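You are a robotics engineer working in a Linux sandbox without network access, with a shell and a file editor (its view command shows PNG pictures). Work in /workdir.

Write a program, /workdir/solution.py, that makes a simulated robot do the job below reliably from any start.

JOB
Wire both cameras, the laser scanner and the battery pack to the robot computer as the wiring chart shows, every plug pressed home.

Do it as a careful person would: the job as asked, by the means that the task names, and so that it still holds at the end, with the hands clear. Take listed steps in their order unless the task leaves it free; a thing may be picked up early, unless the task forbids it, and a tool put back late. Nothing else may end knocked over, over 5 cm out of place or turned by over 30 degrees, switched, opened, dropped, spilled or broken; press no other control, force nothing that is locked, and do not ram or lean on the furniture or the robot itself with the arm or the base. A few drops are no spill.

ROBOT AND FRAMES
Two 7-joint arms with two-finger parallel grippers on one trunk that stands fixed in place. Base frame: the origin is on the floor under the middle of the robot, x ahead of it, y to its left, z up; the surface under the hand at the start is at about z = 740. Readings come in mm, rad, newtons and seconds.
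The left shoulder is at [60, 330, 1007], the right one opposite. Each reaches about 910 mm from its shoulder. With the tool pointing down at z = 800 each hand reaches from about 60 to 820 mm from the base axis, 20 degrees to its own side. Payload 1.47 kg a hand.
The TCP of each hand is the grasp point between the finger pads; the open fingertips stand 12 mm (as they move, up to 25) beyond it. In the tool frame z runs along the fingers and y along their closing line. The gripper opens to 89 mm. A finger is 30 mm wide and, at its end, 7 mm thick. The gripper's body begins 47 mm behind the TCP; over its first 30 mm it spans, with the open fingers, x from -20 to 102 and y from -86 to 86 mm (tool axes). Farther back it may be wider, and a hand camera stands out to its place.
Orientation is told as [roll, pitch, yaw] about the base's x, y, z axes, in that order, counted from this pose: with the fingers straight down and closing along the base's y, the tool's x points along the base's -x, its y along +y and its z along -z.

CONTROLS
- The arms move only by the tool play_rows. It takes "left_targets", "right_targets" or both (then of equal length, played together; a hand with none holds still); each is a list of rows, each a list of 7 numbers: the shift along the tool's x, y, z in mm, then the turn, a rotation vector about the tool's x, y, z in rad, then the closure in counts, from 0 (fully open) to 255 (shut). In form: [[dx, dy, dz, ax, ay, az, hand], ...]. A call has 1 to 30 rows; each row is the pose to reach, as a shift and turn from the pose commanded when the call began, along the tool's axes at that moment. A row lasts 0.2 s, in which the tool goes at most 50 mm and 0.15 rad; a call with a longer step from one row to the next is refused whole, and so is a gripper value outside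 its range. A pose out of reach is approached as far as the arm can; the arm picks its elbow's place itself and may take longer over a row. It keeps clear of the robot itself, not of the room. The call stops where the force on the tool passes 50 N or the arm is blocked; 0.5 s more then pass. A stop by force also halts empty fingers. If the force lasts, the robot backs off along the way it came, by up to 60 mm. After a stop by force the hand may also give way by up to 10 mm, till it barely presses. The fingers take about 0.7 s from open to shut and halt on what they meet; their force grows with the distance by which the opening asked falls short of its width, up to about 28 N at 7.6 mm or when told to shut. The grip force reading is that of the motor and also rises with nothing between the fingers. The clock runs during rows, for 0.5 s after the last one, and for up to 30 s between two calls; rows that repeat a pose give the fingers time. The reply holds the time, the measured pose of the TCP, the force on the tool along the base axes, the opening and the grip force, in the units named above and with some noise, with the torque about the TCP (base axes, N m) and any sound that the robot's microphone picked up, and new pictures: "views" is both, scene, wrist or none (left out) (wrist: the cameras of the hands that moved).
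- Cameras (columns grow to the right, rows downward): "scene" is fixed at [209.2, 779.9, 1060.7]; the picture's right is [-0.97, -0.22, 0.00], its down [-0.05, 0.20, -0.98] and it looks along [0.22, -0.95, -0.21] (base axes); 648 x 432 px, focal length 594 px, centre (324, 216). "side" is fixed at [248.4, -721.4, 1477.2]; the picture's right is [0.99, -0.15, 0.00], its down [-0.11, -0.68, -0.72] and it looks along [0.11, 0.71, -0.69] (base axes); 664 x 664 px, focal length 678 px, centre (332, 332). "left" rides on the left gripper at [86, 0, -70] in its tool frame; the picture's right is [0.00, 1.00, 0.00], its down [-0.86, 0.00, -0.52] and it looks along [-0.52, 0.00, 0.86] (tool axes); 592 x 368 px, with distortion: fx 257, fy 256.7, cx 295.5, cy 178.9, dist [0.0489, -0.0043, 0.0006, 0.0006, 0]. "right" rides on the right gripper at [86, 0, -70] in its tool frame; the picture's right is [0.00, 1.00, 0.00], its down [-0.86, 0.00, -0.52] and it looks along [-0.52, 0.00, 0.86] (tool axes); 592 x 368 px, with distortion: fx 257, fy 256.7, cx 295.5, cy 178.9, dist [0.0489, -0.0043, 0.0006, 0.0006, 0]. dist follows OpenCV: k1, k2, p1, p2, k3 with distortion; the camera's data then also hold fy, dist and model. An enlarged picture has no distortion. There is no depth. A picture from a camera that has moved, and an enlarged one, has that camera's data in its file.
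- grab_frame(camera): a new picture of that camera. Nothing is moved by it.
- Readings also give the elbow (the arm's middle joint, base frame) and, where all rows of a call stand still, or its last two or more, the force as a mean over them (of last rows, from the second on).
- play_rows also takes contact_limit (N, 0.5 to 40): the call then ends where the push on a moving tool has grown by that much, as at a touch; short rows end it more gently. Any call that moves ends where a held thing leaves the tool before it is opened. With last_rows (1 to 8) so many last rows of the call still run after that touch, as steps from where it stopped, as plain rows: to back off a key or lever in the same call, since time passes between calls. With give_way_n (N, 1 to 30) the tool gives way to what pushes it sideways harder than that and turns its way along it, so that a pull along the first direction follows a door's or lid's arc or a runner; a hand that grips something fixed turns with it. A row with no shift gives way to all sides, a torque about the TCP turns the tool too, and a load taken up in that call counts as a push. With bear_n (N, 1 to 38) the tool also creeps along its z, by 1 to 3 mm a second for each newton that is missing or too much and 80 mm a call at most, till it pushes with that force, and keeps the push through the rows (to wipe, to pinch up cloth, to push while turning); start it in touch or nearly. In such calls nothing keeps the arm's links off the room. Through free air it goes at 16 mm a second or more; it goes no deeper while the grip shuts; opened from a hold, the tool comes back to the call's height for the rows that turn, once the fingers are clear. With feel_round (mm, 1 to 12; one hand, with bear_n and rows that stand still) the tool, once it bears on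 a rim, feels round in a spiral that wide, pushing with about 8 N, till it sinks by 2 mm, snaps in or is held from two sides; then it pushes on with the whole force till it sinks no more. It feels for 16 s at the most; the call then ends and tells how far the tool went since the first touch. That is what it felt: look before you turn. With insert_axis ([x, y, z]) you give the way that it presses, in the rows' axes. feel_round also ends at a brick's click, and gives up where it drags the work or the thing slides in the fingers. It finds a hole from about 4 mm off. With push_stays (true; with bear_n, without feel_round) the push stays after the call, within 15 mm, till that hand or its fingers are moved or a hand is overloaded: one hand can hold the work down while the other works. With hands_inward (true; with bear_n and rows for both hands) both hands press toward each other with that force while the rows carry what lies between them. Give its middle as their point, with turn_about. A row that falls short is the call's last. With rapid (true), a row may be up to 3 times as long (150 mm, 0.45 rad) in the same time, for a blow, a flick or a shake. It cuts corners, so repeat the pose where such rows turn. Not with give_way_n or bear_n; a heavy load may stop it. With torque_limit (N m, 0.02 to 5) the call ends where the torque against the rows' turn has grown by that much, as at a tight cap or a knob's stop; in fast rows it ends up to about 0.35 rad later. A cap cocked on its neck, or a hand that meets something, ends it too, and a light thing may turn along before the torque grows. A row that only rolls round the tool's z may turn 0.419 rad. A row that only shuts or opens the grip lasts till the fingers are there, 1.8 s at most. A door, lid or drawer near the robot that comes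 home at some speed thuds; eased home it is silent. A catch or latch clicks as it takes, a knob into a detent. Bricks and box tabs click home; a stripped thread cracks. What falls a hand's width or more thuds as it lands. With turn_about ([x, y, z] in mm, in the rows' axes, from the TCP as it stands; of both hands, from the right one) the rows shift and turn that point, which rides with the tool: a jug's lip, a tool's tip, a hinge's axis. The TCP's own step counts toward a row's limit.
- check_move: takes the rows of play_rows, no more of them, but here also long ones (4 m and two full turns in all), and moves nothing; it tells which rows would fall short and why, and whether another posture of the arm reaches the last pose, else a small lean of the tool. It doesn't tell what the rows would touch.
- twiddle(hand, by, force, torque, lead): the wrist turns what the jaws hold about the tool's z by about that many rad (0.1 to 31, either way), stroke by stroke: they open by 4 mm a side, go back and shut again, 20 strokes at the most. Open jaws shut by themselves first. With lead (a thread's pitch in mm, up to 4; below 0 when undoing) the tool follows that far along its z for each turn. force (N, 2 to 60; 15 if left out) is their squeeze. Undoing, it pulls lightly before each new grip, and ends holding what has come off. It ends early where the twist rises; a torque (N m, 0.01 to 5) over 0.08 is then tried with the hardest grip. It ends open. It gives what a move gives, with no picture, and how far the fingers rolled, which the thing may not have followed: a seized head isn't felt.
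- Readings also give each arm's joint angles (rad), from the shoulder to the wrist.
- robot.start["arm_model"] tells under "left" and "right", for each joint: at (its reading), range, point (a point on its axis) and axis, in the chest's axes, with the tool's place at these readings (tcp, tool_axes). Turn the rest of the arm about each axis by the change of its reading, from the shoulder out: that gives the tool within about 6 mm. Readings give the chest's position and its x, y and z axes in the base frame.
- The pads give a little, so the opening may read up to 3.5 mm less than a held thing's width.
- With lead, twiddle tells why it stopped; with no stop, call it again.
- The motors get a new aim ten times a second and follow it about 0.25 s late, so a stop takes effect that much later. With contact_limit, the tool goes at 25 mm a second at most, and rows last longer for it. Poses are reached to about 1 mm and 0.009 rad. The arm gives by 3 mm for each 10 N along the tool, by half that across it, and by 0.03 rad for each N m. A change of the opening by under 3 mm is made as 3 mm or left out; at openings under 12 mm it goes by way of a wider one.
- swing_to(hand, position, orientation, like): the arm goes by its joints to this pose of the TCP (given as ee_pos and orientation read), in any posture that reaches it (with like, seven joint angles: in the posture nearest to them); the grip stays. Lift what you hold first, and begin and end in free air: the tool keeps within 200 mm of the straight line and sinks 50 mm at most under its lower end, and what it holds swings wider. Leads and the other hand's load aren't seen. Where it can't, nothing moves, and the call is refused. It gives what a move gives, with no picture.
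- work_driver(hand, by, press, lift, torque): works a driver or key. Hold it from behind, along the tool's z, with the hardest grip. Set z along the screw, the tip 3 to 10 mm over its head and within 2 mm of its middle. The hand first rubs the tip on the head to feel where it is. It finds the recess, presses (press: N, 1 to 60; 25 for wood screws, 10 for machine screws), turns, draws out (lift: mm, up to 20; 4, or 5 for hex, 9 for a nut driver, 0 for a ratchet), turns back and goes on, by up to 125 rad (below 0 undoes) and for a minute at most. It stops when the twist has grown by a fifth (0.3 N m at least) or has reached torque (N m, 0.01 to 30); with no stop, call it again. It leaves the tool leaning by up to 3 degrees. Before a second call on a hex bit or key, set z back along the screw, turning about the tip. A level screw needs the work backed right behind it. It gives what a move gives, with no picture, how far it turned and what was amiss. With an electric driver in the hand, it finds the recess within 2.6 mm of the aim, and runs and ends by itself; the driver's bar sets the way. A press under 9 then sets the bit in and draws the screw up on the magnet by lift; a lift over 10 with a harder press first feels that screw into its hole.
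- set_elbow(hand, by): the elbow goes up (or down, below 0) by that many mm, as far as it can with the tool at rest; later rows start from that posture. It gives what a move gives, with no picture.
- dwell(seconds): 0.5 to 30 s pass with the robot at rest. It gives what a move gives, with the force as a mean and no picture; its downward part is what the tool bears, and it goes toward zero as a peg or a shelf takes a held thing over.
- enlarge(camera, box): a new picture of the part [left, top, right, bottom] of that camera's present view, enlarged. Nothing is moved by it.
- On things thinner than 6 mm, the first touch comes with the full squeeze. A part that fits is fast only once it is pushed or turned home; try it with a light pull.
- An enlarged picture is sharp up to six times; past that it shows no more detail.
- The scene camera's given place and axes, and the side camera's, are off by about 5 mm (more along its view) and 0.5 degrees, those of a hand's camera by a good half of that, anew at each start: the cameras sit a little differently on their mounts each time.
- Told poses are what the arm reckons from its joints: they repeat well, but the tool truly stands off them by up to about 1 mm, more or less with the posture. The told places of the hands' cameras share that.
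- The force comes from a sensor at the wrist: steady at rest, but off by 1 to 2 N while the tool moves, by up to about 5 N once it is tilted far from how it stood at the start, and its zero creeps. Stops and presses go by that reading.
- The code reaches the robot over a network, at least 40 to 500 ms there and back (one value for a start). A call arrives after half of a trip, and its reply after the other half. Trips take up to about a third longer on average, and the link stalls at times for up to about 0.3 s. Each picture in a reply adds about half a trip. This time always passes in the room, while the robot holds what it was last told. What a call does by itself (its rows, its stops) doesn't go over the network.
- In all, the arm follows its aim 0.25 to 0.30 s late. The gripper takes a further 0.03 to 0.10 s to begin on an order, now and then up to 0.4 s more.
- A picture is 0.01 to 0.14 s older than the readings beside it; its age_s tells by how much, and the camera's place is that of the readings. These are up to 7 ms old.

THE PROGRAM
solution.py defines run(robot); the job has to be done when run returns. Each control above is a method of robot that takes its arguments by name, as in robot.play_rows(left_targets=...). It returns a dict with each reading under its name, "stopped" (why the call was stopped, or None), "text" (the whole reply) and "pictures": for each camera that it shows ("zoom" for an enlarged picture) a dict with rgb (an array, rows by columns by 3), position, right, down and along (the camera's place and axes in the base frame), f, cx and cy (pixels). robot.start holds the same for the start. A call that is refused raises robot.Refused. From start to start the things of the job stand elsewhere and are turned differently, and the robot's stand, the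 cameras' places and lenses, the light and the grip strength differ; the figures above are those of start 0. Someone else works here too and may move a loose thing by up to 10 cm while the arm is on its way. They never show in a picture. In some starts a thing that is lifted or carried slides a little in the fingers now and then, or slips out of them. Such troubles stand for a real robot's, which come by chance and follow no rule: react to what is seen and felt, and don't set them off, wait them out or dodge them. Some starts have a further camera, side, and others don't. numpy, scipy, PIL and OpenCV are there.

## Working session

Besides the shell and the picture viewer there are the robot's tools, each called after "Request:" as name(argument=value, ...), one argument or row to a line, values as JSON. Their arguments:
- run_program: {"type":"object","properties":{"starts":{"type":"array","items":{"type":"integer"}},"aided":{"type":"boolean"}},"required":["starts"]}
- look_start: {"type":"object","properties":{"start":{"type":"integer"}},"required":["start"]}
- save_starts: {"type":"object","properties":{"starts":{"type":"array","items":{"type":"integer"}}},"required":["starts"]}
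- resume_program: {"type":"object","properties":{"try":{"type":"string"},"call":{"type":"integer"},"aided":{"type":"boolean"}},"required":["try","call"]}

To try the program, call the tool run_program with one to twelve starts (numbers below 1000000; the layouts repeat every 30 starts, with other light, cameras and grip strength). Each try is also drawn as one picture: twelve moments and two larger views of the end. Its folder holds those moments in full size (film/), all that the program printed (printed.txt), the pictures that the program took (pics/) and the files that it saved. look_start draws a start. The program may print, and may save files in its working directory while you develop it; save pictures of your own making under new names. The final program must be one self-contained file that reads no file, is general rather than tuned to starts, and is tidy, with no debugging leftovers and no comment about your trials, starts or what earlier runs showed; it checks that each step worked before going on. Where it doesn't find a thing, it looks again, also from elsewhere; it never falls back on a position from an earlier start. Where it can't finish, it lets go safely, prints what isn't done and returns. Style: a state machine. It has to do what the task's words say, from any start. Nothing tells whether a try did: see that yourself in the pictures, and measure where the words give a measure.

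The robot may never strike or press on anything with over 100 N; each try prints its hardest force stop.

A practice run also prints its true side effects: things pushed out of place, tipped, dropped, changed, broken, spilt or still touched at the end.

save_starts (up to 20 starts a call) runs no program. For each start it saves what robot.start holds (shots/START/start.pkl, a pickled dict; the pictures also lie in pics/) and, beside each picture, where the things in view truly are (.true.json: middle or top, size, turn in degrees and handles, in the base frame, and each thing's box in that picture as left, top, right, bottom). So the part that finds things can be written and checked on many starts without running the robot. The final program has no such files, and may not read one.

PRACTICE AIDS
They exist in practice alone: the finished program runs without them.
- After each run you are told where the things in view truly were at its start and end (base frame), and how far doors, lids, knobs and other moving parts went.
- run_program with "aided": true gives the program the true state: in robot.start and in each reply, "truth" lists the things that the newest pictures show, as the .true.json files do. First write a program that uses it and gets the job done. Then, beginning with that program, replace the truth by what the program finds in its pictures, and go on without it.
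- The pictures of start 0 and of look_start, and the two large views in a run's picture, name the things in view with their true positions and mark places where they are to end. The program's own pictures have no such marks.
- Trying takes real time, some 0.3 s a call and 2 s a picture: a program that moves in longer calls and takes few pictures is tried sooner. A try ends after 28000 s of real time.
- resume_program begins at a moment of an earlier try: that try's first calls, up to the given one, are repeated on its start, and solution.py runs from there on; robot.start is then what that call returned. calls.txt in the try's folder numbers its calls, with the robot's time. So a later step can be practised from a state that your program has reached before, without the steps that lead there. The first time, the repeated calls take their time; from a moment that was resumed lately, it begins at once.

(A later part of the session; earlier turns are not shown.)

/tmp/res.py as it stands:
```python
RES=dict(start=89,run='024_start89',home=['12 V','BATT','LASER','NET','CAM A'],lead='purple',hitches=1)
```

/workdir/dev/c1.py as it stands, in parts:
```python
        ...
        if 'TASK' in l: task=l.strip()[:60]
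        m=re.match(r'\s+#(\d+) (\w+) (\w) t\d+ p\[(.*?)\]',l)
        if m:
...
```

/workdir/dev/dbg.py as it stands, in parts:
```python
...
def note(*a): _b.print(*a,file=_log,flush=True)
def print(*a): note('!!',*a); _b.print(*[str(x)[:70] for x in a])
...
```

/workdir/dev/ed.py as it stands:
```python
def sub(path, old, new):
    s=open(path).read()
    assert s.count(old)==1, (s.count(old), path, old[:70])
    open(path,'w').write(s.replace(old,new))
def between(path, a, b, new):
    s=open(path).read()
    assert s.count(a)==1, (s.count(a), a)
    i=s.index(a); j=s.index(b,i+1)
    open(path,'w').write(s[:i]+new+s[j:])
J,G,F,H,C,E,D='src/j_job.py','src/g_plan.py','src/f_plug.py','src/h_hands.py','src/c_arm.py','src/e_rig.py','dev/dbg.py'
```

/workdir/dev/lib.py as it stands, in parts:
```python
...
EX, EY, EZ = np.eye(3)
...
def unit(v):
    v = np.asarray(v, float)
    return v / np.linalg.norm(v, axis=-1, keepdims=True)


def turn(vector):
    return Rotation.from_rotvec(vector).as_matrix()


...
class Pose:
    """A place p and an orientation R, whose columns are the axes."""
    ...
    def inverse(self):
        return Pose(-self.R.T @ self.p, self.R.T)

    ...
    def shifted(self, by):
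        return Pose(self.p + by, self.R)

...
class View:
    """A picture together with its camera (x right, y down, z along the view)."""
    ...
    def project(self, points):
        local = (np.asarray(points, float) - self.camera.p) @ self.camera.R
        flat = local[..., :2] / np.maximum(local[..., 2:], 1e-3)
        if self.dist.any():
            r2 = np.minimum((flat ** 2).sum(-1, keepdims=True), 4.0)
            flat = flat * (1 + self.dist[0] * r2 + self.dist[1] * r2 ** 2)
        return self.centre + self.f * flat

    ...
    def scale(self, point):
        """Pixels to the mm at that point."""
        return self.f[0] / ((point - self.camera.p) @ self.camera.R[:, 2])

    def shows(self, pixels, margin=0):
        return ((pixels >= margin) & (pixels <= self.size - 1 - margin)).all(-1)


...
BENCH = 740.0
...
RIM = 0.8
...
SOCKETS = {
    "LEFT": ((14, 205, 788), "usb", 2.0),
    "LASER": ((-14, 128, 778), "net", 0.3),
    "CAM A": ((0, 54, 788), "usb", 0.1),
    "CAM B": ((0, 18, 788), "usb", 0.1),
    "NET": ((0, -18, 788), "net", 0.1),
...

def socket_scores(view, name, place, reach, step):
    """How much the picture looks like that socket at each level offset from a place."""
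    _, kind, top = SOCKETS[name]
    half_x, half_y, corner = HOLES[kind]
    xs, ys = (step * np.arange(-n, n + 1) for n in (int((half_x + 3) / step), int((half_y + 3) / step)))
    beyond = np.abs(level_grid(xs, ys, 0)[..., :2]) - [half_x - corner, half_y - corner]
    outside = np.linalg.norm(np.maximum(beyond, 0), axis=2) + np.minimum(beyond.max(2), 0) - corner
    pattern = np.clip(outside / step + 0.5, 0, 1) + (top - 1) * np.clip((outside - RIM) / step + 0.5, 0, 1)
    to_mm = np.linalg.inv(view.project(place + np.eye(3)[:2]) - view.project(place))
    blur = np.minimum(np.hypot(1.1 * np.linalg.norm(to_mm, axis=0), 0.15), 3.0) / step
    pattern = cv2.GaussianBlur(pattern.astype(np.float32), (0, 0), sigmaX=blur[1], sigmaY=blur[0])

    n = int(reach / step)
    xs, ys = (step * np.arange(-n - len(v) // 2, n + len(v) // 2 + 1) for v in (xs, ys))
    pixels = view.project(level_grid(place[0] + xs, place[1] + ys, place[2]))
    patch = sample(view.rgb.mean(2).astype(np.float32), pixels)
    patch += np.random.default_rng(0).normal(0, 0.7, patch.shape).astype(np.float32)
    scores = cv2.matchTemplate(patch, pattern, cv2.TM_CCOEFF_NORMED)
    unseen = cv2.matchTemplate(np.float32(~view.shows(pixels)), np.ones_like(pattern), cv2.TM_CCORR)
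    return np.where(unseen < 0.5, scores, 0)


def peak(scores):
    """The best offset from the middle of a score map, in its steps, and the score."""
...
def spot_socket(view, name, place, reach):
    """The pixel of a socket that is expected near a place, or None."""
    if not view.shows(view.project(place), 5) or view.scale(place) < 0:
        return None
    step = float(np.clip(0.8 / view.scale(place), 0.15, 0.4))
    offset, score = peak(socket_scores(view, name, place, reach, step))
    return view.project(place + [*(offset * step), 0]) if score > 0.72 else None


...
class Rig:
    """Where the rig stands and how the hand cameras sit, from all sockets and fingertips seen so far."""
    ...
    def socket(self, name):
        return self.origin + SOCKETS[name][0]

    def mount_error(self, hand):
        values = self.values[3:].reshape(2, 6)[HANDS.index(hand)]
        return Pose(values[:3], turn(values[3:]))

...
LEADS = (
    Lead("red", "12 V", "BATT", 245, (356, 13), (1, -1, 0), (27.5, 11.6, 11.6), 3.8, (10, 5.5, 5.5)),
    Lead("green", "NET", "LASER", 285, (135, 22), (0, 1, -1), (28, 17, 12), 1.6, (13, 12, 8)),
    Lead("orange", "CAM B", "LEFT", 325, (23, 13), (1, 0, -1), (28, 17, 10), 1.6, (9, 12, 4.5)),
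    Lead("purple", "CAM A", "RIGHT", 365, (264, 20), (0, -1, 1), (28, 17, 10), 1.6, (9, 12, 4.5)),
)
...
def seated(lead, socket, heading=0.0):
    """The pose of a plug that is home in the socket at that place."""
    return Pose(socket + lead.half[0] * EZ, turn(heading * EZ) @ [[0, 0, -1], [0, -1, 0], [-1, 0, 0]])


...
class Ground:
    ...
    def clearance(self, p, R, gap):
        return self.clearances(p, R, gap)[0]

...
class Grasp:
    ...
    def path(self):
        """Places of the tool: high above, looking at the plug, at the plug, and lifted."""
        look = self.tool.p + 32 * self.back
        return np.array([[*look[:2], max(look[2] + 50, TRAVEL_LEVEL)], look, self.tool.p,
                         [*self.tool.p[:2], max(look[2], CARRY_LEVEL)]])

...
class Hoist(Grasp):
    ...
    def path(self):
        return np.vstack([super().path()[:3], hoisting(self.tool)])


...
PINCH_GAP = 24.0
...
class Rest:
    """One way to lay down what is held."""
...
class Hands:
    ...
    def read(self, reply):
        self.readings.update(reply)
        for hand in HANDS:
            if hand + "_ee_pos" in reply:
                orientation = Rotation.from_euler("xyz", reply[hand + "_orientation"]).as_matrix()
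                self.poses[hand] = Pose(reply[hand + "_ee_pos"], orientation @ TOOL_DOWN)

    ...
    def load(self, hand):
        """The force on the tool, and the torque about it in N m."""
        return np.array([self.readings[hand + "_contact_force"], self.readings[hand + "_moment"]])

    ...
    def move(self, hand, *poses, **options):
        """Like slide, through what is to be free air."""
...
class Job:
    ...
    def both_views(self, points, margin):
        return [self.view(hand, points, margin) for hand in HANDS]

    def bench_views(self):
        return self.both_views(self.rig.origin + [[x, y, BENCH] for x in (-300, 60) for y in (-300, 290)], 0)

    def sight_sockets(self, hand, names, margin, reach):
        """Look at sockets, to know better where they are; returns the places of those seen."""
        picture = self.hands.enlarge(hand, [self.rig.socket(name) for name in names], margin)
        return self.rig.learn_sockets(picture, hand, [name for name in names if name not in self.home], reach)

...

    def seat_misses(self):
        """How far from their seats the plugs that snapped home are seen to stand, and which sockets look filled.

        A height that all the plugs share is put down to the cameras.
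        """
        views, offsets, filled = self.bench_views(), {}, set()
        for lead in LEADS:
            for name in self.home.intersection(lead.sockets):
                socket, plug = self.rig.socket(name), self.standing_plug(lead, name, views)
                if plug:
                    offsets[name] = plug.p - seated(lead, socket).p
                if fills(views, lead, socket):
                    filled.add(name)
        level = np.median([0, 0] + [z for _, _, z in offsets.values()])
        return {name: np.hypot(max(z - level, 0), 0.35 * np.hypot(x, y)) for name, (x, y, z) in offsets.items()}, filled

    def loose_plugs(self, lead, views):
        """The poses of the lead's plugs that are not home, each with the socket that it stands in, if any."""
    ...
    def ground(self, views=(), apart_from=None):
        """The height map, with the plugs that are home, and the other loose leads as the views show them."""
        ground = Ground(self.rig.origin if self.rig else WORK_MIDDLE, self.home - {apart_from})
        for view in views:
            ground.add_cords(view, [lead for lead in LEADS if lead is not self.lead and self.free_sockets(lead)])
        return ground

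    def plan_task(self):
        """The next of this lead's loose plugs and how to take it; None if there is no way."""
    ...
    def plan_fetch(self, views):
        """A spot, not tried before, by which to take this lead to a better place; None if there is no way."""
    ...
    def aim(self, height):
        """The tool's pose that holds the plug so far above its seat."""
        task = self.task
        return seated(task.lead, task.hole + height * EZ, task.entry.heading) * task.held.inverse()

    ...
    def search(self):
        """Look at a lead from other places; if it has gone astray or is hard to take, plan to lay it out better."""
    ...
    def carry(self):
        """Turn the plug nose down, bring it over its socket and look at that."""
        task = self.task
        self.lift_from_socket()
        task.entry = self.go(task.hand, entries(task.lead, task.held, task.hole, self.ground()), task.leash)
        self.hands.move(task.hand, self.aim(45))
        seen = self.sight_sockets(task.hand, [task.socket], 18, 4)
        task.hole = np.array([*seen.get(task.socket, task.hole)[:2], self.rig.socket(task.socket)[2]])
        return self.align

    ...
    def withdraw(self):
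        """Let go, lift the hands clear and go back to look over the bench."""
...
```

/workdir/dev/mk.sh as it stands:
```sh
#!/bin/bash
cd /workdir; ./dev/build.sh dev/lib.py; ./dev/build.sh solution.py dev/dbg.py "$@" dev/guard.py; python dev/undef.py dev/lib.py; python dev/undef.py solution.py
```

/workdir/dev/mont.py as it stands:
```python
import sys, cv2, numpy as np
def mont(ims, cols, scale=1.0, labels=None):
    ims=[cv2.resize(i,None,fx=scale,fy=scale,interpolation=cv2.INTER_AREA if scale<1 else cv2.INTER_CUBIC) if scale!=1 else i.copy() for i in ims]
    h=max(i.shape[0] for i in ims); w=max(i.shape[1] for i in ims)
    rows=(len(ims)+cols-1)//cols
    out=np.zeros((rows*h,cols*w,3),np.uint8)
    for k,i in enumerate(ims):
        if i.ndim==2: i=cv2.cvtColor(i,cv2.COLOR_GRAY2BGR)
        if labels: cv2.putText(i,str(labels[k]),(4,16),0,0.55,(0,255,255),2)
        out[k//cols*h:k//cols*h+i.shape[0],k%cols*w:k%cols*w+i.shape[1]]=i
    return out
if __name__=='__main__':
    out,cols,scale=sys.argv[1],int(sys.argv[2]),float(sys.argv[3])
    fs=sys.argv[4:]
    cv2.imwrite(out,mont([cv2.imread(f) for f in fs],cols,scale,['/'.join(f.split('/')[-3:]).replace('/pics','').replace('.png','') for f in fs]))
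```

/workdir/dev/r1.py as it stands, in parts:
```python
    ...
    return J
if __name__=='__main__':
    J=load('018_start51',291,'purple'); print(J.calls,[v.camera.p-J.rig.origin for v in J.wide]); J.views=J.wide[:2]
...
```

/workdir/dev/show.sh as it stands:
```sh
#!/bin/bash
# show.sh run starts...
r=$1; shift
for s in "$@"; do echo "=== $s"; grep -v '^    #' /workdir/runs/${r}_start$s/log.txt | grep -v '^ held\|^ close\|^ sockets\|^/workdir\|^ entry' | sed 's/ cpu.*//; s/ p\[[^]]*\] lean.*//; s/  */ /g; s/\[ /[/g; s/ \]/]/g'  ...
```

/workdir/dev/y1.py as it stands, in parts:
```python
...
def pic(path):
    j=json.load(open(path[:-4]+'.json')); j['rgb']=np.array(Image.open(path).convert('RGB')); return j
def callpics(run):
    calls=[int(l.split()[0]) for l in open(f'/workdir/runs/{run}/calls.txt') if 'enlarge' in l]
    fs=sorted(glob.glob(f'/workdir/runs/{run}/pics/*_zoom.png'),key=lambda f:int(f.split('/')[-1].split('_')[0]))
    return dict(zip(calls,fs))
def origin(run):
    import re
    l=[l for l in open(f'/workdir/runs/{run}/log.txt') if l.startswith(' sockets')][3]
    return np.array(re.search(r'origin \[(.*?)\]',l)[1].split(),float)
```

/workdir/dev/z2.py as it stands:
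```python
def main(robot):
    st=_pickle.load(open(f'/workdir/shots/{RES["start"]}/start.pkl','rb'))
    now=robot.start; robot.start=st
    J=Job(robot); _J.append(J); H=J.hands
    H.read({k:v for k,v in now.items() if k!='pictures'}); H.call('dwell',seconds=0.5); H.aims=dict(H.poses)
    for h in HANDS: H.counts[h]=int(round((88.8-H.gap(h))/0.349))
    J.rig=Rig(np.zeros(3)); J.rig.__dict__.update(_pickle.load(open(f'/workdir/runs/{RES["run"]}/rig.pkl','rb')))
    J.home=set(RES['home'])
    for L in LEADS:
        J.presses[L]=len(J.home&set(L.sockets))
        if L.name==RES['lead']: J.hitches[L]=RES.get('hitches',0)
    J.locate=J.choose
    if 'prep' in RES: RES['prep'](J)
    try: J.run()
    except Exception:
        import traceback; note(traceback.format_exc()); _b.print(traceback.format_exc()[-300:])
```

```bash
cd /workdir && cat dev/y1.py | head -30; cat > dev/sk.py <<'EOF'
from y1 import *
import re,sys,glob,os
np.set_printoptions(precision=1,suppress=True)
def cases(runs):
    for d in runs:
        run=os.path.basename(d); L=open(d+'/log.txt').read().split('\n'); cp=callpics(run)
        rig=Rig(np.zeros(3)); rig.__dict__.update(pickle.load(open(d+'/rig.pkl','rb')))
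        n=0; task=None
        for i,l in enumerate(L):
            m=re.match(r'    #(\d+) \w+ (\w)',l)
            if m: n=int(m[1]); h={'l':'left','r':'right'}[m[2]]; p=np.array([float(x) for x in re.search(r'p\[(.*?)\]',l)[1].split()])
            if l.startswith(' sockets') and n>33 and n+1 in cp:
                name=min(SOCKETS,key=lambda k:np.linalg.norm((rig.socket(k)-p)[:2]-[25,0]))
                nxt=[x for x in L[i+1:] if x.startswith((' press',' sockets','#'))]
                pr=list(itertools.takewhile(lambda x:x.startswith(' press'),nxt))
                yield run,n+1,h,name,rig,pic(cp[n+1]),l,pr
if __name__=='__main__':
  runs=sorted(glob.glob('/workdir/runs/02[34]_start*')+glob.glob('/workdir/runs/031_start*'))
  ims=[];tot=0;big=[]
  for run,n,h,name,rig,P,l,pr in cases(runs):
    v=View(P,rig.mount_error(h)); s=rig.socket(name); tot+=1
    step=float(np.clip(0.8/v.scale(s),0.15,0.4)); r=[peak(socket_scores(v,name,s,k,step)) for k in (4,10)]
    if r[0][1]>0.72: big.append(np.abs(r[0][0]*step).max())
    if r[0][1]<=0.72 or np.abs(r[0][0]-r[1][0]).max()*step>0.5:
        print(len(ims),run[:3],run[9:],n,h[0],name,'vis',bool(v.shows(v.project(s),5)),(r[0][0]*step),round(r[0][1],2),'|',(r[1][0]*step),round(r[1][1],2),'pecks',len(pr),pr[-1].split(' end ')[1][:11] if pr else '')
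        im=np.clip(255*(v.rgb[:,:,::-1]/255.)**.6,0,255).astype(np.uint8).copy()
        cv2.circle(im,tuple(np.int32(v.project(s).clip(-999,999))),4,(0,255,255),-1); cv2.circle(im,tuple(np.int32(v.project(s+[*(r[1][0]*step),0]).clip(-999,999))),4,(0,0,255),-1)
        im=cv2.resize(im,(222,138)); cv2.putText(im,f'{len(ims)} {name}',(3,14),0,0.5,(0,255,255),1); ims.append(im)
  print(tot,np.percentile(big,[50,90,97,100]))
  while len(ims)%6: ims.append(ims[0]*0)
  cv2.imwrite('/tmp/m1.png',np.vstack([np.hstack(ims[i:i+6]) for i in range(0,len(ims),6)]))
EOF
cd dev && python sk.py
```

```text
import sys,json,pickle,glob
from PIL import Image
exec(open('/workdir/dev/lib.py').read())
np.set_printoptions(precision=1,suppress=True,linewidth=200)
def pic(path):
    j=json.load(open(path[:-4]+'.json')); j['rgb']=np.array(Image.open(path).convert('RGB')); return j
def callpics(run):
    calls=[int(l.split()[0]) for l in open(f'/workdir/runs/{run}/calls.txt') if 'enlarge' in l]
    fs=sorted(glob.glob(f'/workdir/runs/{run}/pics/*_zoom.png'),key=lambda f:int(f.split('/')[-1].split('_')[0]))
    return dict(zip(calls,fs))
def origin(run):
    import re
    l=[l for l in open(f'/workdir/runs/{run}/log.txt') if l.startswith(' sockets')][3]
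    return np.array(re.search(r'origin \[(.*?)\]',l)[1].split(),float)
0 023 51 97 r NET vis True [3.8 0.1] 0.53 | [3.8 0.1] 0.53 pecks 1 [-2.3  0.2]
1 023 70 130 l NET vis True [ 3.4 -0.2] 0.61 | [ 3.4 -0.2] 0.61 pecks 1 [-0.4  0.1]
2 023 73 175 l NET vis True [-0.7  0.4] 0.48 | [-0.7  0.4] 0.48 pecks 1 [-0.5 -0.6]
3 023 73 345 l CAM B vis True [-1.6  0.2] 0.43 | [-1.6  0.2] 0.43 pecks 1 [-1.  -0.3]
4 023 74 269 l CAM A vis True [ 2.8 -0.8] 0.6 | [ 2.8 -0.8] 0.6 pecks 3 [-2.5  0.1]
5 023 74 319 l LEFT vis True [0. 0.] 0.0 | [ 4.3 -0.4] 0.98 pecks 1 [-1.  -0.1]
6 023 74 356 l CAM B vis True [ 3.7 -0.6] 0.6 | [ 3.7 -0.6] 0.6 pecks 1 [-0.8  0.1]
7 023 78 169 l NET vis True [-1.2 -0.1] 0.51 | [-1.2 -0.1] 0.51 pecks 1 [-1.3 -0.2]
8 023 79 99 l BATT vis True [0. 0.] 0.0 | [3.8 1.7] 0.88 pecks 1 [-0.4 -0.7]
9 023 79 144 r LASER vis True [0. 0.] 0.0 | [6.4 0.4] 0.92 pecks 2 [ 0.1 -1.6]
10 023 79 227 r NET vis True [0. 0.] 0.0 | [5.1 1. ] 0.88 pecks 1 [-2.2 -1.3]
11 023 79 270 r CAM B vis True [-0.5  1.3] 0.45 | [6.  1.3] 0.93 pecks 3 [-2.9 -0.4]
12 023 79 361 r RIGHT vis True [0. 0.] 0.0 | [4.7 1. ] 0.98 pecks 3 [-2.  -0.6]
13 023 79 409 r CAM A vis True [-0.7  1.2] 0.43 | [5.8 1.3] 0.92 pecks 3 [-2.8 -0.6]
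14 024 80 169 l NET vis True [-0.5 -0.5] 0.52 | [-0.5 -0.5] 0.52 pecks 1 [-0.3  0.2]
15 024 81 57 r LASER vis True [0. 0.] 0.0 | [ 5.1 -0.6] 0.89 pecks 1 [-0.3  0.4]
16 024 81 97 r 12 V vis False [0. 0.] 0.0 | [0. 0.] 0.0 pecks 16 [-0.7  2.2]
17 024 81 204 r NET vis True [-2.9 -2.2] 0.32 | [ 6.7 -0.5] 0.78 pecks 1 [-0.6  0.4]
18 024 81 328 r LEFT vis True [-3.2  0.1] 0.4 | [-3.1 -8.1] 0.42 pecks 1 [-0.3  0.4]
19 024 81 379 r RIGHT vis True [0. 0.] 0.0 | [ 6.1 -0.8] 0.98 pecks 1 [-0.3  0.4]
20 024 81 499 r BATT vis True [0. 0.] 0.0 | [ 8.7 -4.2] 0.67 pecks 1 [ 0.4 -0.2]
21 024 82 133 l NET vis True [-1.7 -2.2] 0.37 | [ 8.  -0.6] 0.56 pecks 1 [-0.1  0.5]
22 024 82 174 l LASER vis True [0. 0.] 0.0 | [ 5.4 -0.7] 0.84 pecks 1 [-2.5  0.4]
23 024 83 172 l NET vis True [0. 0.] 0.0 | [4.4 0.6] 0.6 pecks 1 [-0.7 -0.7]
24 024 84 90 r BATT vis True [0. 0.] 0.0 | [2.7 5.6] 0.91 pecks 1 [-0.4  0.3]
25 024 84 213 r RIGHT vis True [0. 0.] 0.0 | [ 5.7 -0.2] 0.99 pecks 1 [-0.9 -0. ]
26 024 85 131 r LASER vis True [0. 0.] 0.0 | [4.3 0.3] 0.87 pecks 1 [-0.6  0.5]
27 024 86 386 r RIGHT vis True [0. 0.] 0.0 | [ 4.9 -0.7] 0.99 pecks 1 [-0.1  0. ]
28 024 89 506 l CAM B vis True [-1.7 -0.9] 0.64 | [-1.7 -0.9] 0.64 pecks 1 [0.6 0.3] [
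29 031 90 179 r LASER vis True [0. 0.] 0.0 | [-1.7 -4.1] 0.9 pecks 1 [0.4 0. ] [
30 031 90 220 r LEFT vis True [0. 0.] 0.0 | [-1.1 -4.3] 0.98 pecks 1 [0.5 0.1] [
31 031 91 413 r CAM A vis True [-0.  -0.3] 0.71 | [-0.  -0.3] 0.71 pecks 1 [0.3 0.1] [
32 031 93 186 r BATT vis True [-0.6  1. ] 0.14 | [ 5.6 -2.4] 0.83 pecks 1 [-0.7  0.1]
33 031 94 137 l NET vis True [0. 0.] 0.0 | [4.8 2.8] 0.81 pecks 15 [-2.4 -2.8]
34 031 94 708 l LEFT vis True [0. 0.] 0.0 | [ 2.7 -3.8] 0.98 pecks 1 [ 2.  -0.9]
35 031 95 316 r CAM A vis True [-1.5 -1.3] 0.61 | [-1.5 -1.3] 0.61 pecks 1 [-0.4  0.4]
36 031 95 609 l BATT vis True [0.1 0.9] 0.69 | [0.1 0.9] 0.69 pecks 4 [ 1.9 -0.3]
37 031 95 903 r 12 V vis True [0. 0.] 0.0 | [-6.1  5.7] 0.36 pecks 1 [-1.9  0.1]
38 031 97 92 r BATT vis True [0. 0.] 0.0 | [4.  0.3] 0.88 pecks 1 [ 0.5 -0.1]
39 031 98 48 r BATT vis True [0. 0.] 0.0 | [4.7 0.1] 0.91 pecks 1 [ 0.4 -0.2]
40 031 98 86 r 12 V vis True [0. 0.] 0.0 | [ 4.2 -0.1] 0.91 pecks 1 [-0.1 -0.4]
41 031 98 217 r CAM B vis True [ 1.8 -0.9] 0.67 | [ 1.8 -0.9] 0.67 pecks 1 [ 0.1 -0.1]
42 031 98 332 r RIGHT vis True [0. 0.] 0.0 | [ 4.2 -0. ] 0.98 pecks 1 [-0.1 -0. ]
43 031 98 371 r CAM A vis True [0. 0.] 0.0 | [ 4.2 -0.3] 0.9 pecks 2 [-0.2  0.3]
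44 031 99 134 l NET vis True [ 1.  -0.1] 0.54 | [ 1.  -0.1] 0.54 pecks 1 [-0.9  0.2]
249 [2.  2.9 3.4 3.8]
```

View /tmp/m1.png

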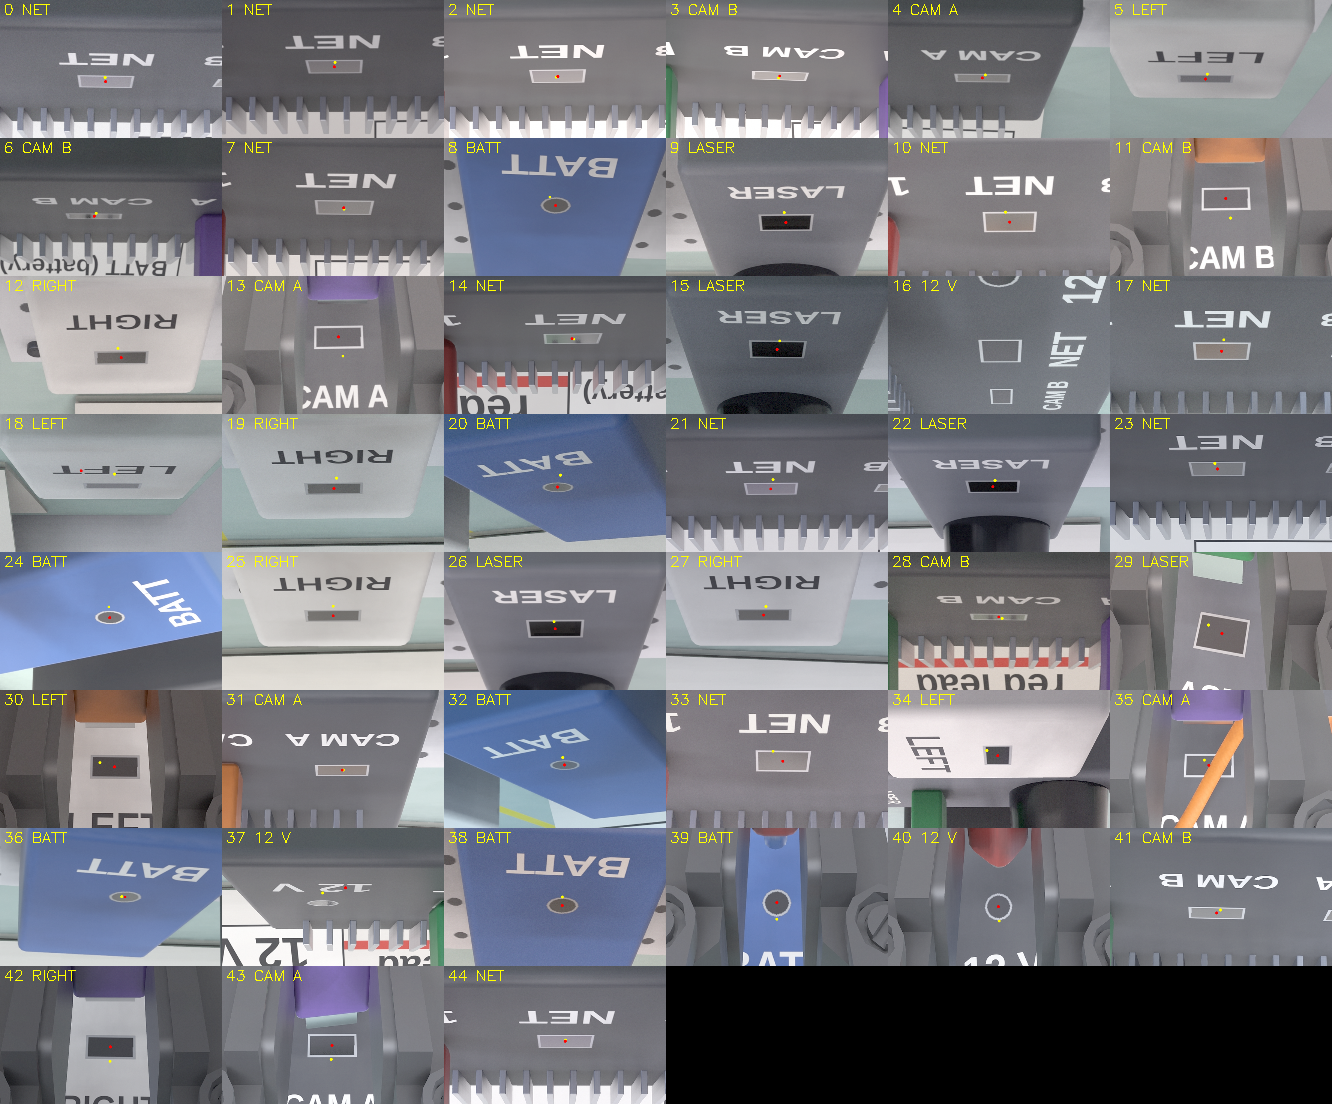

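```bash
cd /workdir && python - <<'EOF'
import sys; sys.path.insert(0,'dev')
from ed import *
sub(E,'''def socket_scores(view, name, place, reach, step):
    """How much the picture looks like that socket at each level offset from a place."""''','''def socket_scores(view, name, place, reach, step, gloss=0.0):
    """How much the picture looks like that socket at each level offset from a place.

    Seen at a slant, the hole may shine; gloss is how light it is then.
    """''')
sub(E,'''    pattern = np.clip(outside / step + 0.5, 0, 1) + (top - 1) * np.clip((outside - RIM) / step + 0.5, 0, 1)
''','''    rim, beyond_rim = (np.clip((outside - edge) / step + 0.5, 0, 1) for edge in (0, RIM))
    pattern = gloss + (1 - gloss) * rim + (top - 1) * beyond_rim
''')
sub(E,'''    offset, score = peak(socket_scores(view, name, place, reach, step))
''','''    offset, score = peak(np.maximum(*(socket_scores(view, name, place, reach, step, gloss) for gloss in (0, 0.7))))
''')
EOF
./dev/mk.sh; cd dev; cat > sk2.py <<'EOF'
from sk import *
runs=sorted(glob.glob('/workdir/runs/02[34]_start*')+glob.glob('/workdir/runs/031_start*'))
D=[];k=0
for run,n,h,name,rig,P,l,pr in cases(runs):
    v=View(P,rig.mount_error(h)); s=rig.socket(name)
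    step=float(np.clip(0.8/v.scale(s),0.15,0.4)); S=[socket_scores(v,name,s,10,step,g) for g in (0,0.7)]; r=[peak(x) for x in S]
    M=np.maximum(*S); o,sc=peak(M)
    ij=np.int32(o+(np.array(M.shape)-1)/2); M2=M.copy(); I,Jj=np.indices(M.shape); M2[np.hypot(I-ij[0],Jj-ij[1])*step<3]=0
    el=np.degrees(np.arcsin(-unit(s-v.camera.p)[2]))
    if r[0][1]>0.72: D.append((np.abs(o-r[0][0]).max()*step,M2.max()))
    else: print(run[:3],run[9:],n,name,'el%.0f'%el,(r[0][0]*step),round(r[0][1],2),'|',(r[1][0]*step),round(r[1][1],2),'second',round(float(M2.max()),2))
print(np.percentile(D,[50,90,99,100],axis=0).round(2).tolist())
EOF
python sk2.py
```

```text
unused []
unused methods []
long []
023 51 97 NET el17 [3.8 0.1] 0.53 | [3.8 0.1] 0.9 second 0.55
023 70 130 NET el19 [ 3.4 -0.2] 0.61 | [ 3.4 -0.2] 0.88 second 0.54
023 73 175 NET el18 [-0.7  0.4] 0.48 | [-0.7  0.4] 0.92 second 0.54
023 73 345 CAM B el18 [-1.6  0.2] 0.43 | [-1.6  0.2] 0.91 second 0.59
023 74 269 CAM A el18 [ 2.8 -0.8] 0.6 | [ 2.8 -0.8] 0.95 second 0.62
023 74 356 CAM B el12 [ 3.7 -0.6] 0.6 | [ 3.7 -0.6] 0.8 second 0.55
023 78 169 NET el19 [-1.2 -0.1] 0.51 | [-1.2 -0.1] 0.93 second 0.55
024 80 169 NET el13 [-0.5 -0.5] 0.52 | [-0.6 -0.5] 0.85 second 0.55
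024 81 97 12 V el33 [0. 0.] 0.0 | [0. 0.] 0.0 second 0.0
024 81 328 LEFT el13 [-3.1 -8.1] 0.42 | [-3.3 -8.4] 0.42 second 0.41
024 81 499 BATT el19 [ 8.7 -4.2] 0.67 | [-9.3  7. ] 0.65 second 0.65
024 82 133 NET el18 [ 8.  -0.6] 0.56 | [ 8.  -0.6] 0.74 second 0.51
024 83 172 NET el20 [4.4 0.6] 0.6 | [4.3 0.6] 0.81 second 0.52
024 89 506 CAM B el12 [-1.7 -0.9] 0.64 | [-1.8 -0.9] 0.86 second 0.56
031 91 413 CAM A el26 [-0.  -0.3] 0.71 | [-0.  -0.4] 0.77 second 0.5
031 95 316 CAM A el70 [-1.5 -1.3] 0.61 | [-1.5 -1.3] 0.45 second 0.37
031 95 609 BATT el20 [0.1 0.9] 0.69 | [0.1 0.9] 0.7 second 0.4
031 95 903 12 V el12 [-6.1  5.7] 0.36 | [-5.1 -8.6] 0.51 second 0.45
031 98 217 CAM B el26 [ 1.8 -0.9] 0.67 | [ 1.8 -0.9] 0.83 second 0.54
031 99 134 NET el18 [ 1.  -0.1] 0.54 | [ 1.  -0.1] 0.89 second 0.53
[[0.0, 0.5], [0.0, 0.67], [0.0, 0.7], [0.01, 0.74]]
```

```bash
cd /workdir && for x in "031 91" "031 96" "024 85" "023 72"; do dev/show.sh $x | grep -v "^ standing\|^ under\|^UPPER\|REFUSED\|DONE search\|DONE fetch\|noplug" | sed 's/ at \[.*//; s/ roll\([-0-9]*\) .*/ r\1/' | awk '/^===/{print;next} {a[NR]=$0} END{for(i=1;i<=NR;i++) if(a[i]~/DONE lay_down/){for(j=i-5;j<=i+3;j++) m[j]=1} for(i=1;i<=NR;i++) if(m[i]) print a[i]}'; done
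```

```text
=== 91
 plug green p[-132.6 135. 745.4] d[-96 27 0] r0
#155 TASK green LASER right y135 plan54.0 grasp21.4 (-1, 80)
 plug green p[-132.9 134.6 745.2] d[-96 27 0] r-1
#169 TASK green LASER right y135 plan54.4 grasp21.8 (-1, 80)
#169 TASK green None right y135 plan5.2 grasp0.0 ()
#180 DONE lay_down
 plug green p[-171.8 -1.7 746.3] d[-82 -58 0] r-9
#190 TASK green LASER right y-2 plan20.4 grasp1.2 (1, 55)
 press 1 SNAP
 plug orange p[-179.8 196. 744.8] d[-96 27 0] r-1
#279 TASK orange LEFT left y196 plan46.6 grasp10.5 (1, 45)
 plug orange p[-179.6 195.9 744.] d[-96 27 0] r-0
#293 TASK orange LEFT left y196 plan46.6 grasp10.5 (1, 45)
#293 TASK orange None left y196 plan8.2 grasp0.0 ()
#305 DONE lay_down
 plug orange p[-201.4 80.1 744.9] d[-88 -48 0] r-0
#316 TASK orange LEFT right y80 plan40.1 grasp4.9 (1, 63)
 plug orange p[-201.9 80.2 743.8] d[-88 -48 1] r1
#329 TASK orange LEFT right y80 plan40.1 grasp4.9 (1, 63)
#329 TASK orange None right y80 plan2.3 grasp0.0 ()
#341 DONE lay_down
 plug orange p[-213.7 18.9 744.4] d[-82 -57 0] r0
#351 TASK orange LEFT right y19 plan29.2 grasp4.0 (1, 55)
 press 1 SNAP
=== 96
 plug green p[-150.7 108.2 746.5] d[-100 8 0] r1
#164 TASK green LASER right y108 plan32.0 grasp21.8 (-1, 80)
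 plug green p[-150.8 107.7 745.9] d[-100 8 0] r-0
#177 TASK green LASER right y108 plan31.9 grasp21.8 (-1, 80)
#177 TASK green None right y108 plan2.3 grasp0.0 ()
#187 DONE lay_down
 plug green p[-160.8 -45.5 746.7] d[-68 -74 0] r-0
#196 TASK green LASER right y-45 plan6.1 grasp0.0 (-1, 72)
 press 1 SNAP
 plug purple p[-194.5 29.6 748.7] d[-79 61 0] r90
#367 TASK purple NONE
 plug purple p[-195.2 29.7 747.9] d[-80 61 0] r90
#380 TASK purple NONE
#380 TASK purple None right y30 plan2.7 grasp0.0 ()
#391 DONE lay_down
 plug purple p[-225.3 -211.6 745.1] d[-69 -72 0] r-0
#401 TASK purple CAM A right y-212 plan4.5 grasp0.1 (-1, 72)
 press 1 SNAP
=== 85
 plug green p[-120.1 -96. 748.5] d[-74 -67 -3] r90
#155 TASK green NONE
 plug green p[-120.8 -96.4 747.6] d[-74 -67 -2] r90
#169 TASK green NONE
#169 TASK green None right y-96 plan6.6 grasp0.6 ()
#180 DONE lay_down
 plug green p[-171.5 216.7 746.6] d[-48 88 1] r-0
#190 TASK green NET right y217 plan6.1 grasp1.1 (1, 35)
 press 1 SNAP
 plug orange p[-188.2 183.6 745.2] d[-98 22 0] r-0
#274 TASK orange LEFT right y184 plan29.8 grasp4.9 (1, 63)
 plug orange p[-187.7 182.6 745.5] d[-98 21 1] r1
#287 TASK orange LEFT left y183 plan29.7 grasp2.9 (1, 45)
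#287 TASK orange None left y183 plan9.3 grasp0.0 ()
#302 DONE lay_down
 plug orange p[-208.6 -35.1 744.5] d[-73 -68 0] r1
#313 TASK orange LEFT left y-35 plan17.4 grasp2.9 (1, 45)
!! carry: the left arm's swing was cut short (stopped (left hand): the held thing left the tool; the commanded pose is now the measured one)
 plug orange p[-143.6 92.7 743.9] d[-67 -75 0] r1
#337 TASK orange LEFT left y93 plan35.4 grasp7.3 (1, 55)
 plug orange p[-142.8 92.9 744.7] d[-67 -74 0] r-1
#350 TASK orange LEFT left y93 plan37.5 grasp9.4 (1, 55)
#350 TASK orange None right y93 plan2.5 grasp0.0 ()
#363 DONE lay_down
 plug orange p[-214.3 19. 744.7] d[-83 -56 0] r0
#373 TASK orange LEFT right y19 plan20.1 grasp4.0 (-1, 62)
 press 1 SNAP
=== 72
 plug green p[-103.9 148.9 745.6] d[-13 99 1] r-0
#215 TASK green LASER right y149 plan18.9 grasp9.1 (1, 35)
 plug green p[-104.4 148.8 745.6] d[-13 99 0] r0
#230 TASK green LASER right y149 plan18.9 grasp9.1 (1, 35)
#230 TASK green None left y149 plan7.0 grasp1.0 ()
#244 DONE lay_down
 plug green p[-160.2 -58.4 745.5] d[-76 -65 0] r-0
#253 TASK green LASER right y-58 plan13.8 grasp1.2 (1, 55)
 press 1 SNAP
 plug purple p[-156.3 54.9 748.5] d[-73 69 0] r89
#484 TASK purple NONE
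 plug purple p[-156.4 54.6 748.4] d[-73 68 0] r90
#498 TASK purple NONE
#498 TASK purple None right y55 plan3.3 grasp0.0 ()
#509 DONE lay_down
 plug purple p[-228.4 -213.8 745.4] d[-74 -67 0] r0
#519 TASK purple CAM A right y-214 plan5.6 grasp0.1 (-1, 72)
 press 1 SNAP
```

```bash
cd /workdir && cat dev/res.sh; cat dev/$(grep -o "dev/[a-z0-9]*\.py" dev/res.sh | head -1 | cut -d/ -f2); sed -n 405,420p runs/031_start95/calls.txt | tr '\n' ';'
```

```text
#!/bin/bash
# res.sh 'dict(...)'
cd /workdir; echo "RES=$1" > /tmp/res.py; ./dev/mk.sh dev/z2.py /tmp/res.py

def main(robot):
    st=_pickle.load(open(f'/workdir/shots/{RES["start"]}/start.pkl','rb'))
    now=robot.start; robot.start=st
    J=Job(robot); _J.append(J); H=J.hands
    H.read({k:v for k,v in now.items() if k!='pictures'}); H.call('dwell',seconds=0.5); H.aims=dict(H.poses)
    for h in HANDS: H.counts[h]=int(round((88.8-H.gap(h))/0.349))
    J.rig=Rig(np.zeros(3)); J.rig.__dict__.update(_pickle.load(open(f'/workdir/runs/{RES["run"]}/rig.pkl','rb')))
    J.home=set(RES['home'])
    for L in LEADS:
        J.presses[L]=len(J.home&set(L.sockets))
        if L.name==RES['lead']: J.hitches[L]=RES.get('hitches',0)
    J.locate=J.choose
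    if 'prep' in RES: RES['prep'](J)
    try: J.run()
    except Exception:
        import traceback; note(traceback.format_exc()); _b.print(traceback.format_exc()[-300:])
405 542.0 s play_rows;406 543.3 s play_rows;407 544.5 s play_rows;408 545.8 s play_rows;409 547.0 s play_rows;410 548.1 s play_rows;411 549.5 s play_rows;412 552.7 s play_rows;413 554.6 s swing_to;414 556.3 s swing_to;415 558.1 s swing_to;416 558.2 s enlarge;417 559.4 s dwell;418 559.5 s enlarge;419 559.7 s enlarge;420 559.9 s enlarge;
```

Request:
save_starts(
  starts=[94,95],
)

```text
shots/94: start.pkl, pics/000_scene.true.json, pics/000_right.true.json, pics/000_left.true.json, pics/000_side.true.json
shots/95: start.pkl, pics/000_scene.true.json, pics/000_right.true.json, pics/000_left.true.json, pics/000_side.true.json
```

```bash
cd /workdir && python - <<'EOF'
import sys; sys.path.insert(0,'dev')
from ed import *
sub(J,'''        self.hands.move(task.hand, self.aim(45))
        seen = self.sight_sockets(task.hand, [task.socket], 18, 4)
        task.hole =''','''        for height in (45, 68):
            self.hands.move(task.hand, self.aim(height))
            seen = self.sight_sockets(task.hand, [task.socket], 20, 9)
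            if seen:
                break
        task.hole =''')
sub(J,'''        """Turn the plug nose down, bring it over its socket and look at that."""''','''        """Turn the plug nose down, bring it over its socket and look at that, if need be from higher up."""''')
sub(J,'''    def seat_misses(self):''','''    def seen_empty(self, name):
        socket = self.rig.socket(name)
        return any(spot_socket(view, name, socket, 5) is not None for view in self.both_views(socket, 20))

    def seat_misses(self):''')
sub(J,'''                if plug:
                    offsets[name] = plug.p - seated(lead, socket).p
''','''                if plug or self.seen_empty(name):
                    offsets[name] = plug.p - seated(lead, socket).p if plug else np.array([np.inf, np.inf, 0])
''')
EOF
cat > /tmp/exp.py <<'EOF'

RES=dict(start=95,run='031_start95',home=['NET','LASER','LEFT','CAM B','RIGHT','CAM A','BATT'],lead='red')
BUDGET=(500,1500)
_rests=rests; FORCE=[0,156]
def rests(lead,held,anchor,reach,ground,heading=np.pi,margin=40):
    way = unit(held.R[:, 0] * [1, 0, 1]); up = unit(way[2] * way - EZ)
    level = Pose(held.p, np.stack([way, np.cross(up, way), up], 1)); out=[]
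    for d in (0,10,-10):
        outward = turn((heading + np.radians(FORCE[0]+d)) * EZ)
        spot = Pose([*(anchor + FORCE[1] * outward[:, 0])[:2], BENCH + 10], outward)
        rest = spot * level.inverse(); lift = max(3 - ground.clearance(rest.p, rest.R, PINCH_GAP), 0)
        out.append(Rest(rest.shifted(lift*EZ),abs(d)/2))
    return out
def prep(J):
    def look():
        J.lead=L=LEADS[0]; J.task=None; J.views=J.bench_views(); J.plugs[L]=J.loose_plugs(L,J.views); J.plan_task()
    for f in [(0,205),(-55,156),(55,156),(-50,200),(0,156)]:
        look(); FORCE[:]=f; J.pinched=[]; note('#FORCE',f)
        J.task=J.plan_fetch(J.views)
        if not J.task: continue
        s=J.fetch
        try:
            while s!=J.choose: s=s()
        except Hitch as h: note('!!',h); J.withdraw()
    look()
    J.locate=lambda:None
RES['prep']=prep
EOF
./dev/mk.sh dev/z2.py /tmp/exp.py
```

```text
unused []
unused methods []
long []
```

Request:
resume_program(
  try="031_start95",
  call=415,
)

```text
start 95: the program ran to its end; ended at 562 s after 13 calls; force stops 0; side effects: rig red a on the floor; rig red b on the floor; picture: runs/033_start95/film.png
truly, at the start (base frame, mm): green lead middle [476.0, 90.0, 743.0]; green plug middle [471.0, 258.0, 746.0], turned 2.0 degrees; green plug middle [481.0, -77.0, 746.0], turned 2.0 degrees; red lead middle [511.0, 140.0, 743.0]; red plug middle [518.0, 285.0, 746.0], turned 1.0 degrees; red plug middle [507.0, -4.0, 746.0], turned 6.0 degrees; orange lead middle [500.0, -16.0, 743.0]; orange plug middle [492.0, 168.0, 746.0], turned 4.0 degrees; orange plug middle [513.0, -200.0, 745.0], turned 3.0 degrees; purple lead middle [388.0, 40.0, 743.0]; purple plug middle [385.0, 245.0, 745.0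], turned 1.0 degrees; purple plug middle [391.0, -165.0, 745.0], turned 1.0 degrees; drive unit middle [438.0, -282.0, 771.0], turned -90.0 degrees; battery middle [545.0, -280.0, 751.0], turned -86.0 degrees; drive unit middle [438.0, -368.0, 771.0], turned -90.0 degrees; motor board middle [545.0, -360.0, 751.0], turned -93.0 degrees
truly, at the end (base frame, mm): green lead middle [633.0, 117.0, 877.0]; green plug middle [611.0, 201.0, 791.0], turned 91.0 degrees; green plug middle [625.0, 56.0, 804.0], turned -90.0 degrees; red lead middle [508.0, 515.0, 3.0]; red plug middle [602.0, 404.0, 6.0], turned -142.0 degrees; red plug middle [420.0, 630.0, 6.0], turned -145.0 degrees; orange lead middle [628.0, 184.0, 809.0]; orange plug middle [639.0, 277.0, 803.0], turned 90.0 degrees; orange plug middle [625.0, 90.0, 803.0], turned -88.0 degrees; purple lead middle [607.0, -58.0, 805.0]; purple plug middle [552.0, -146.0, 745.0], turned 178.0 degrees; purple plug middle [639.0, -133.0, 803.0], turned -91.0 degrees; drive unit middle [438.0, -282.0, 771.0], turned -90.0 degrees; battery middle [545.0, -280.0, 751.0], turned -86.0 degrees; drive unit middle [438.0, -368.0, 771.0], turned -90.0 degrees; motor board middle [545.0, -360.0, 751.0], turned -93.0 degrees
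Not done: no plug is home in 12 V
```

```bash
cd /workdir && R=runs/031_start95; python dev/mont.py /tmp/m1.png 3 0.7 $R/d001_meet.jpg $R/d002_meet.jpg $R/d003_meet.jpg $R/d004_meet.jpg $R/d005_meet.jpg $R/d006_meet.jpg $R/pics/030_zoom.png $R/pics/031_zoom.png $R/d007_far.jpg; for r in 018_start65 030_start5 0*_start5 0*_start35; do ls -d runs/$r; done 2>/dev/null
```

```text
runs/018_start65
runs/030_start5
runs/010_start5
runs/011_start5
runs/030_start5[ WARN:0@0.015] global loadsave.cpp:275 findDecoder imread_('runs/031_start95/pics/030_zoom.png'): can't open/read file: check file path/integrity
[ WARN:0@0.015] global loadsave.cpp:275 findDecoder imread_('runs/031_start95/pics/031_zoom.png'): can't open/read file: check file path/integrity
Traceback (most recent call last):
  File "/workdir/dev/mont.py", line 15, in <module>
    cv2.imwrite(out,mont([cv2.imread(f) for f in fs],cols,scale,['/'.join(f.split('/')[-3:]).replace('/pics','').replace('.png','') for f in fs]))
                    ~~~~^^^^^^^^^^^^^^^^^^^^^^^^^^^^^^^^^^^^^^^^^^^^^^^^^^^^^^^^^^^^^^^^^^^^^^^^^^^^^^^^^^^^^^^^^^^^^^^^^^^^^^^^^^^^^^^^^^^^^^^^^
  File "/workdir/dev/mont.py", line 3, in mont
    ims=[cv2.resize(i,None,fx=scale,fy=scale,interpolation=cv2.INTER_AREA if scale<1 else cv2.INTER_CUBIC) if scale!=1 else i.copy() for i in ims]
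         ~~~~~~~~~~^^^^^^^^^^^^^^^^^^^^^^^^^^^^^^^^^^^^^^^^^^^^^^^^^^^^^^^^^^^^^^^^^^^^^^^^^^^^^^^^^^^^^^^
cv2.error: OpenCV(4.12.0) /io/opencv/modules/imgproc/src/resize.cpp:4208: error: (-215:Assertion failed) !ssize.empty() in function 'resize'
```

View /tmp/m1.png

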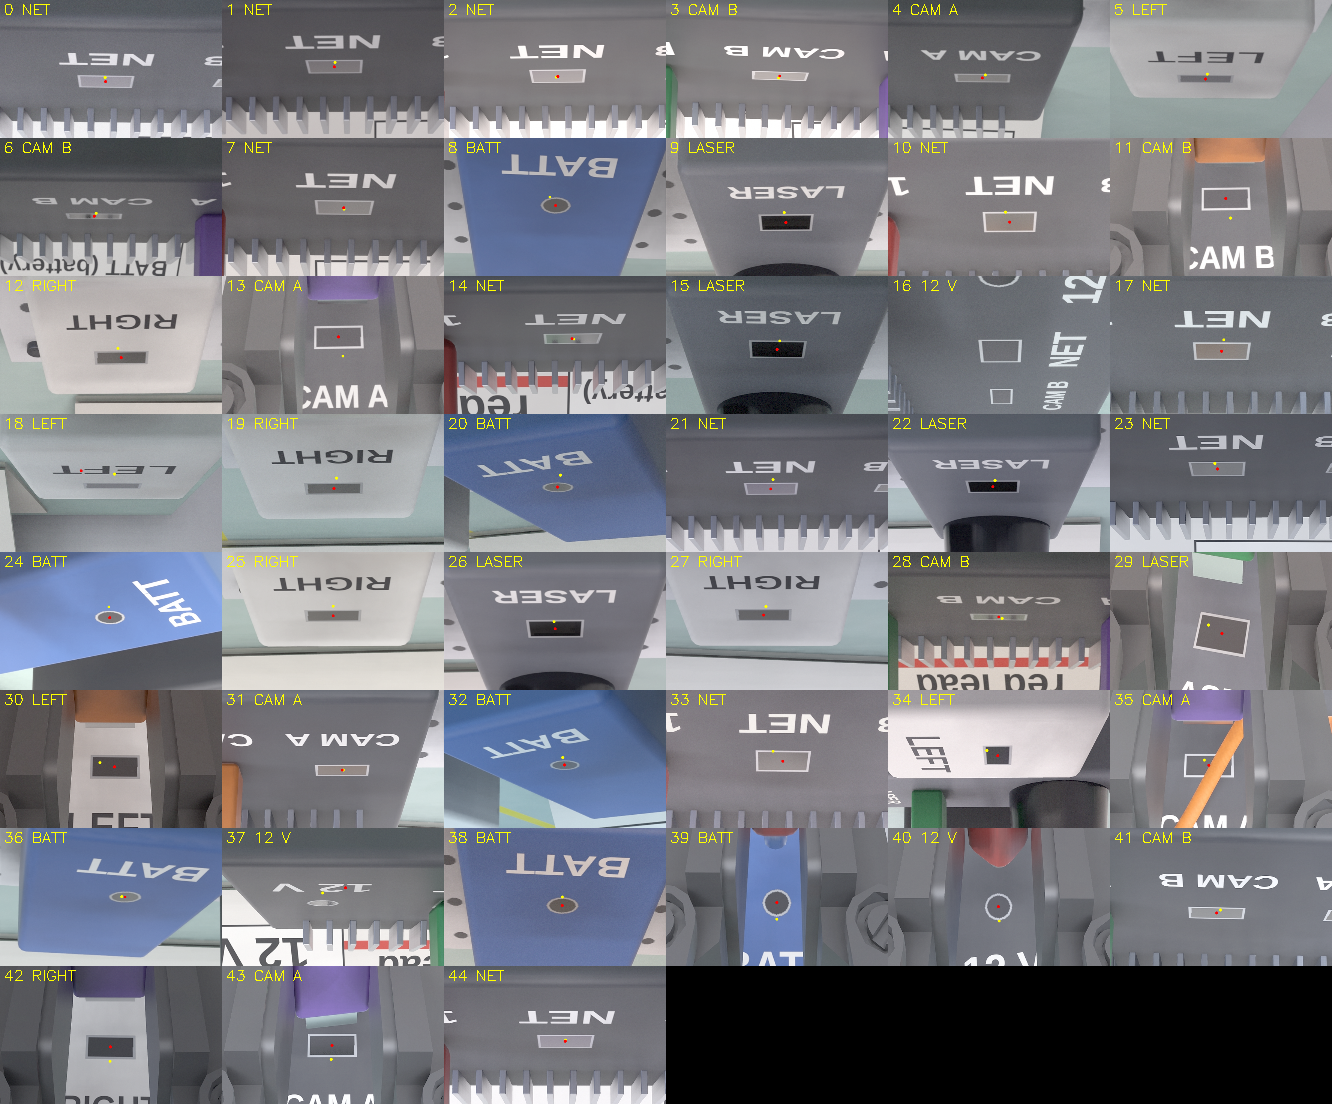

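```bash
cd /workdir && R=runs/031_start95; python dev/mont.py /tmp/m2.png 3 0.6 $R/d001_meet.jpg $R/d002_meet.jpg $R/d003_meet.jpg $R/d004_meet.jpg $R/d005_meet.jpg $R/d006_meet.jpg; for x in "018 65" "030 5"; do dev/show.sh $x | grep "under\|UPPER\|TASK" | head -22 | cut -c1-70 | paste - - ; done
```

```text
 under red orange d001	 under orange red d001
 under orange red d002	 under red orange d003
 under orange red d003	 under red orange d004
 under orange red d004	 under red orange d005
 under orange red d005	 under red orange d006
 under orange red d006	 under red orange d007
 under orange red d007	 under red orange d008
 under orange red d008	UPPER ['red', 'green', 'purple'] of 4
#42 TASK red 12 V left y-77 plan15.9 grasp12.3 (1, 35)	#46 TASK green LASER left y183 plan6.9 grasp1.6 (-1, 62)
#86 TASK green NET left y-89 plan3.4 grasp0.5 (-1, 72)	 under red orange d025
 under orange red d025	 under red orange d026
 under orange red d001	 under orange red d002
 under red orange d003	 under orange red d003
 under red orange d004	 under orange red d004
 under red orange d005	 under orange red d005
 under red orange d006	 under orange red d006
 under red orange d007	 under orange red d007
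 under red orange d008	 under orange red d008
 under red orange d009	 under orange red d009
 under red orange d010	 under orange red d010
UPPER ['red', 'green', 'purple'] of 4	#44 TASK red 12 V left y-77 plan15.8 grasp12.3 (1, 35)
#48 TASK green NET right y-148 plan7.2 grasp0.9 (-1, 80)	#92 TASK green LASER left y160 plan26.9 grasp2.1 (1, 55)
```

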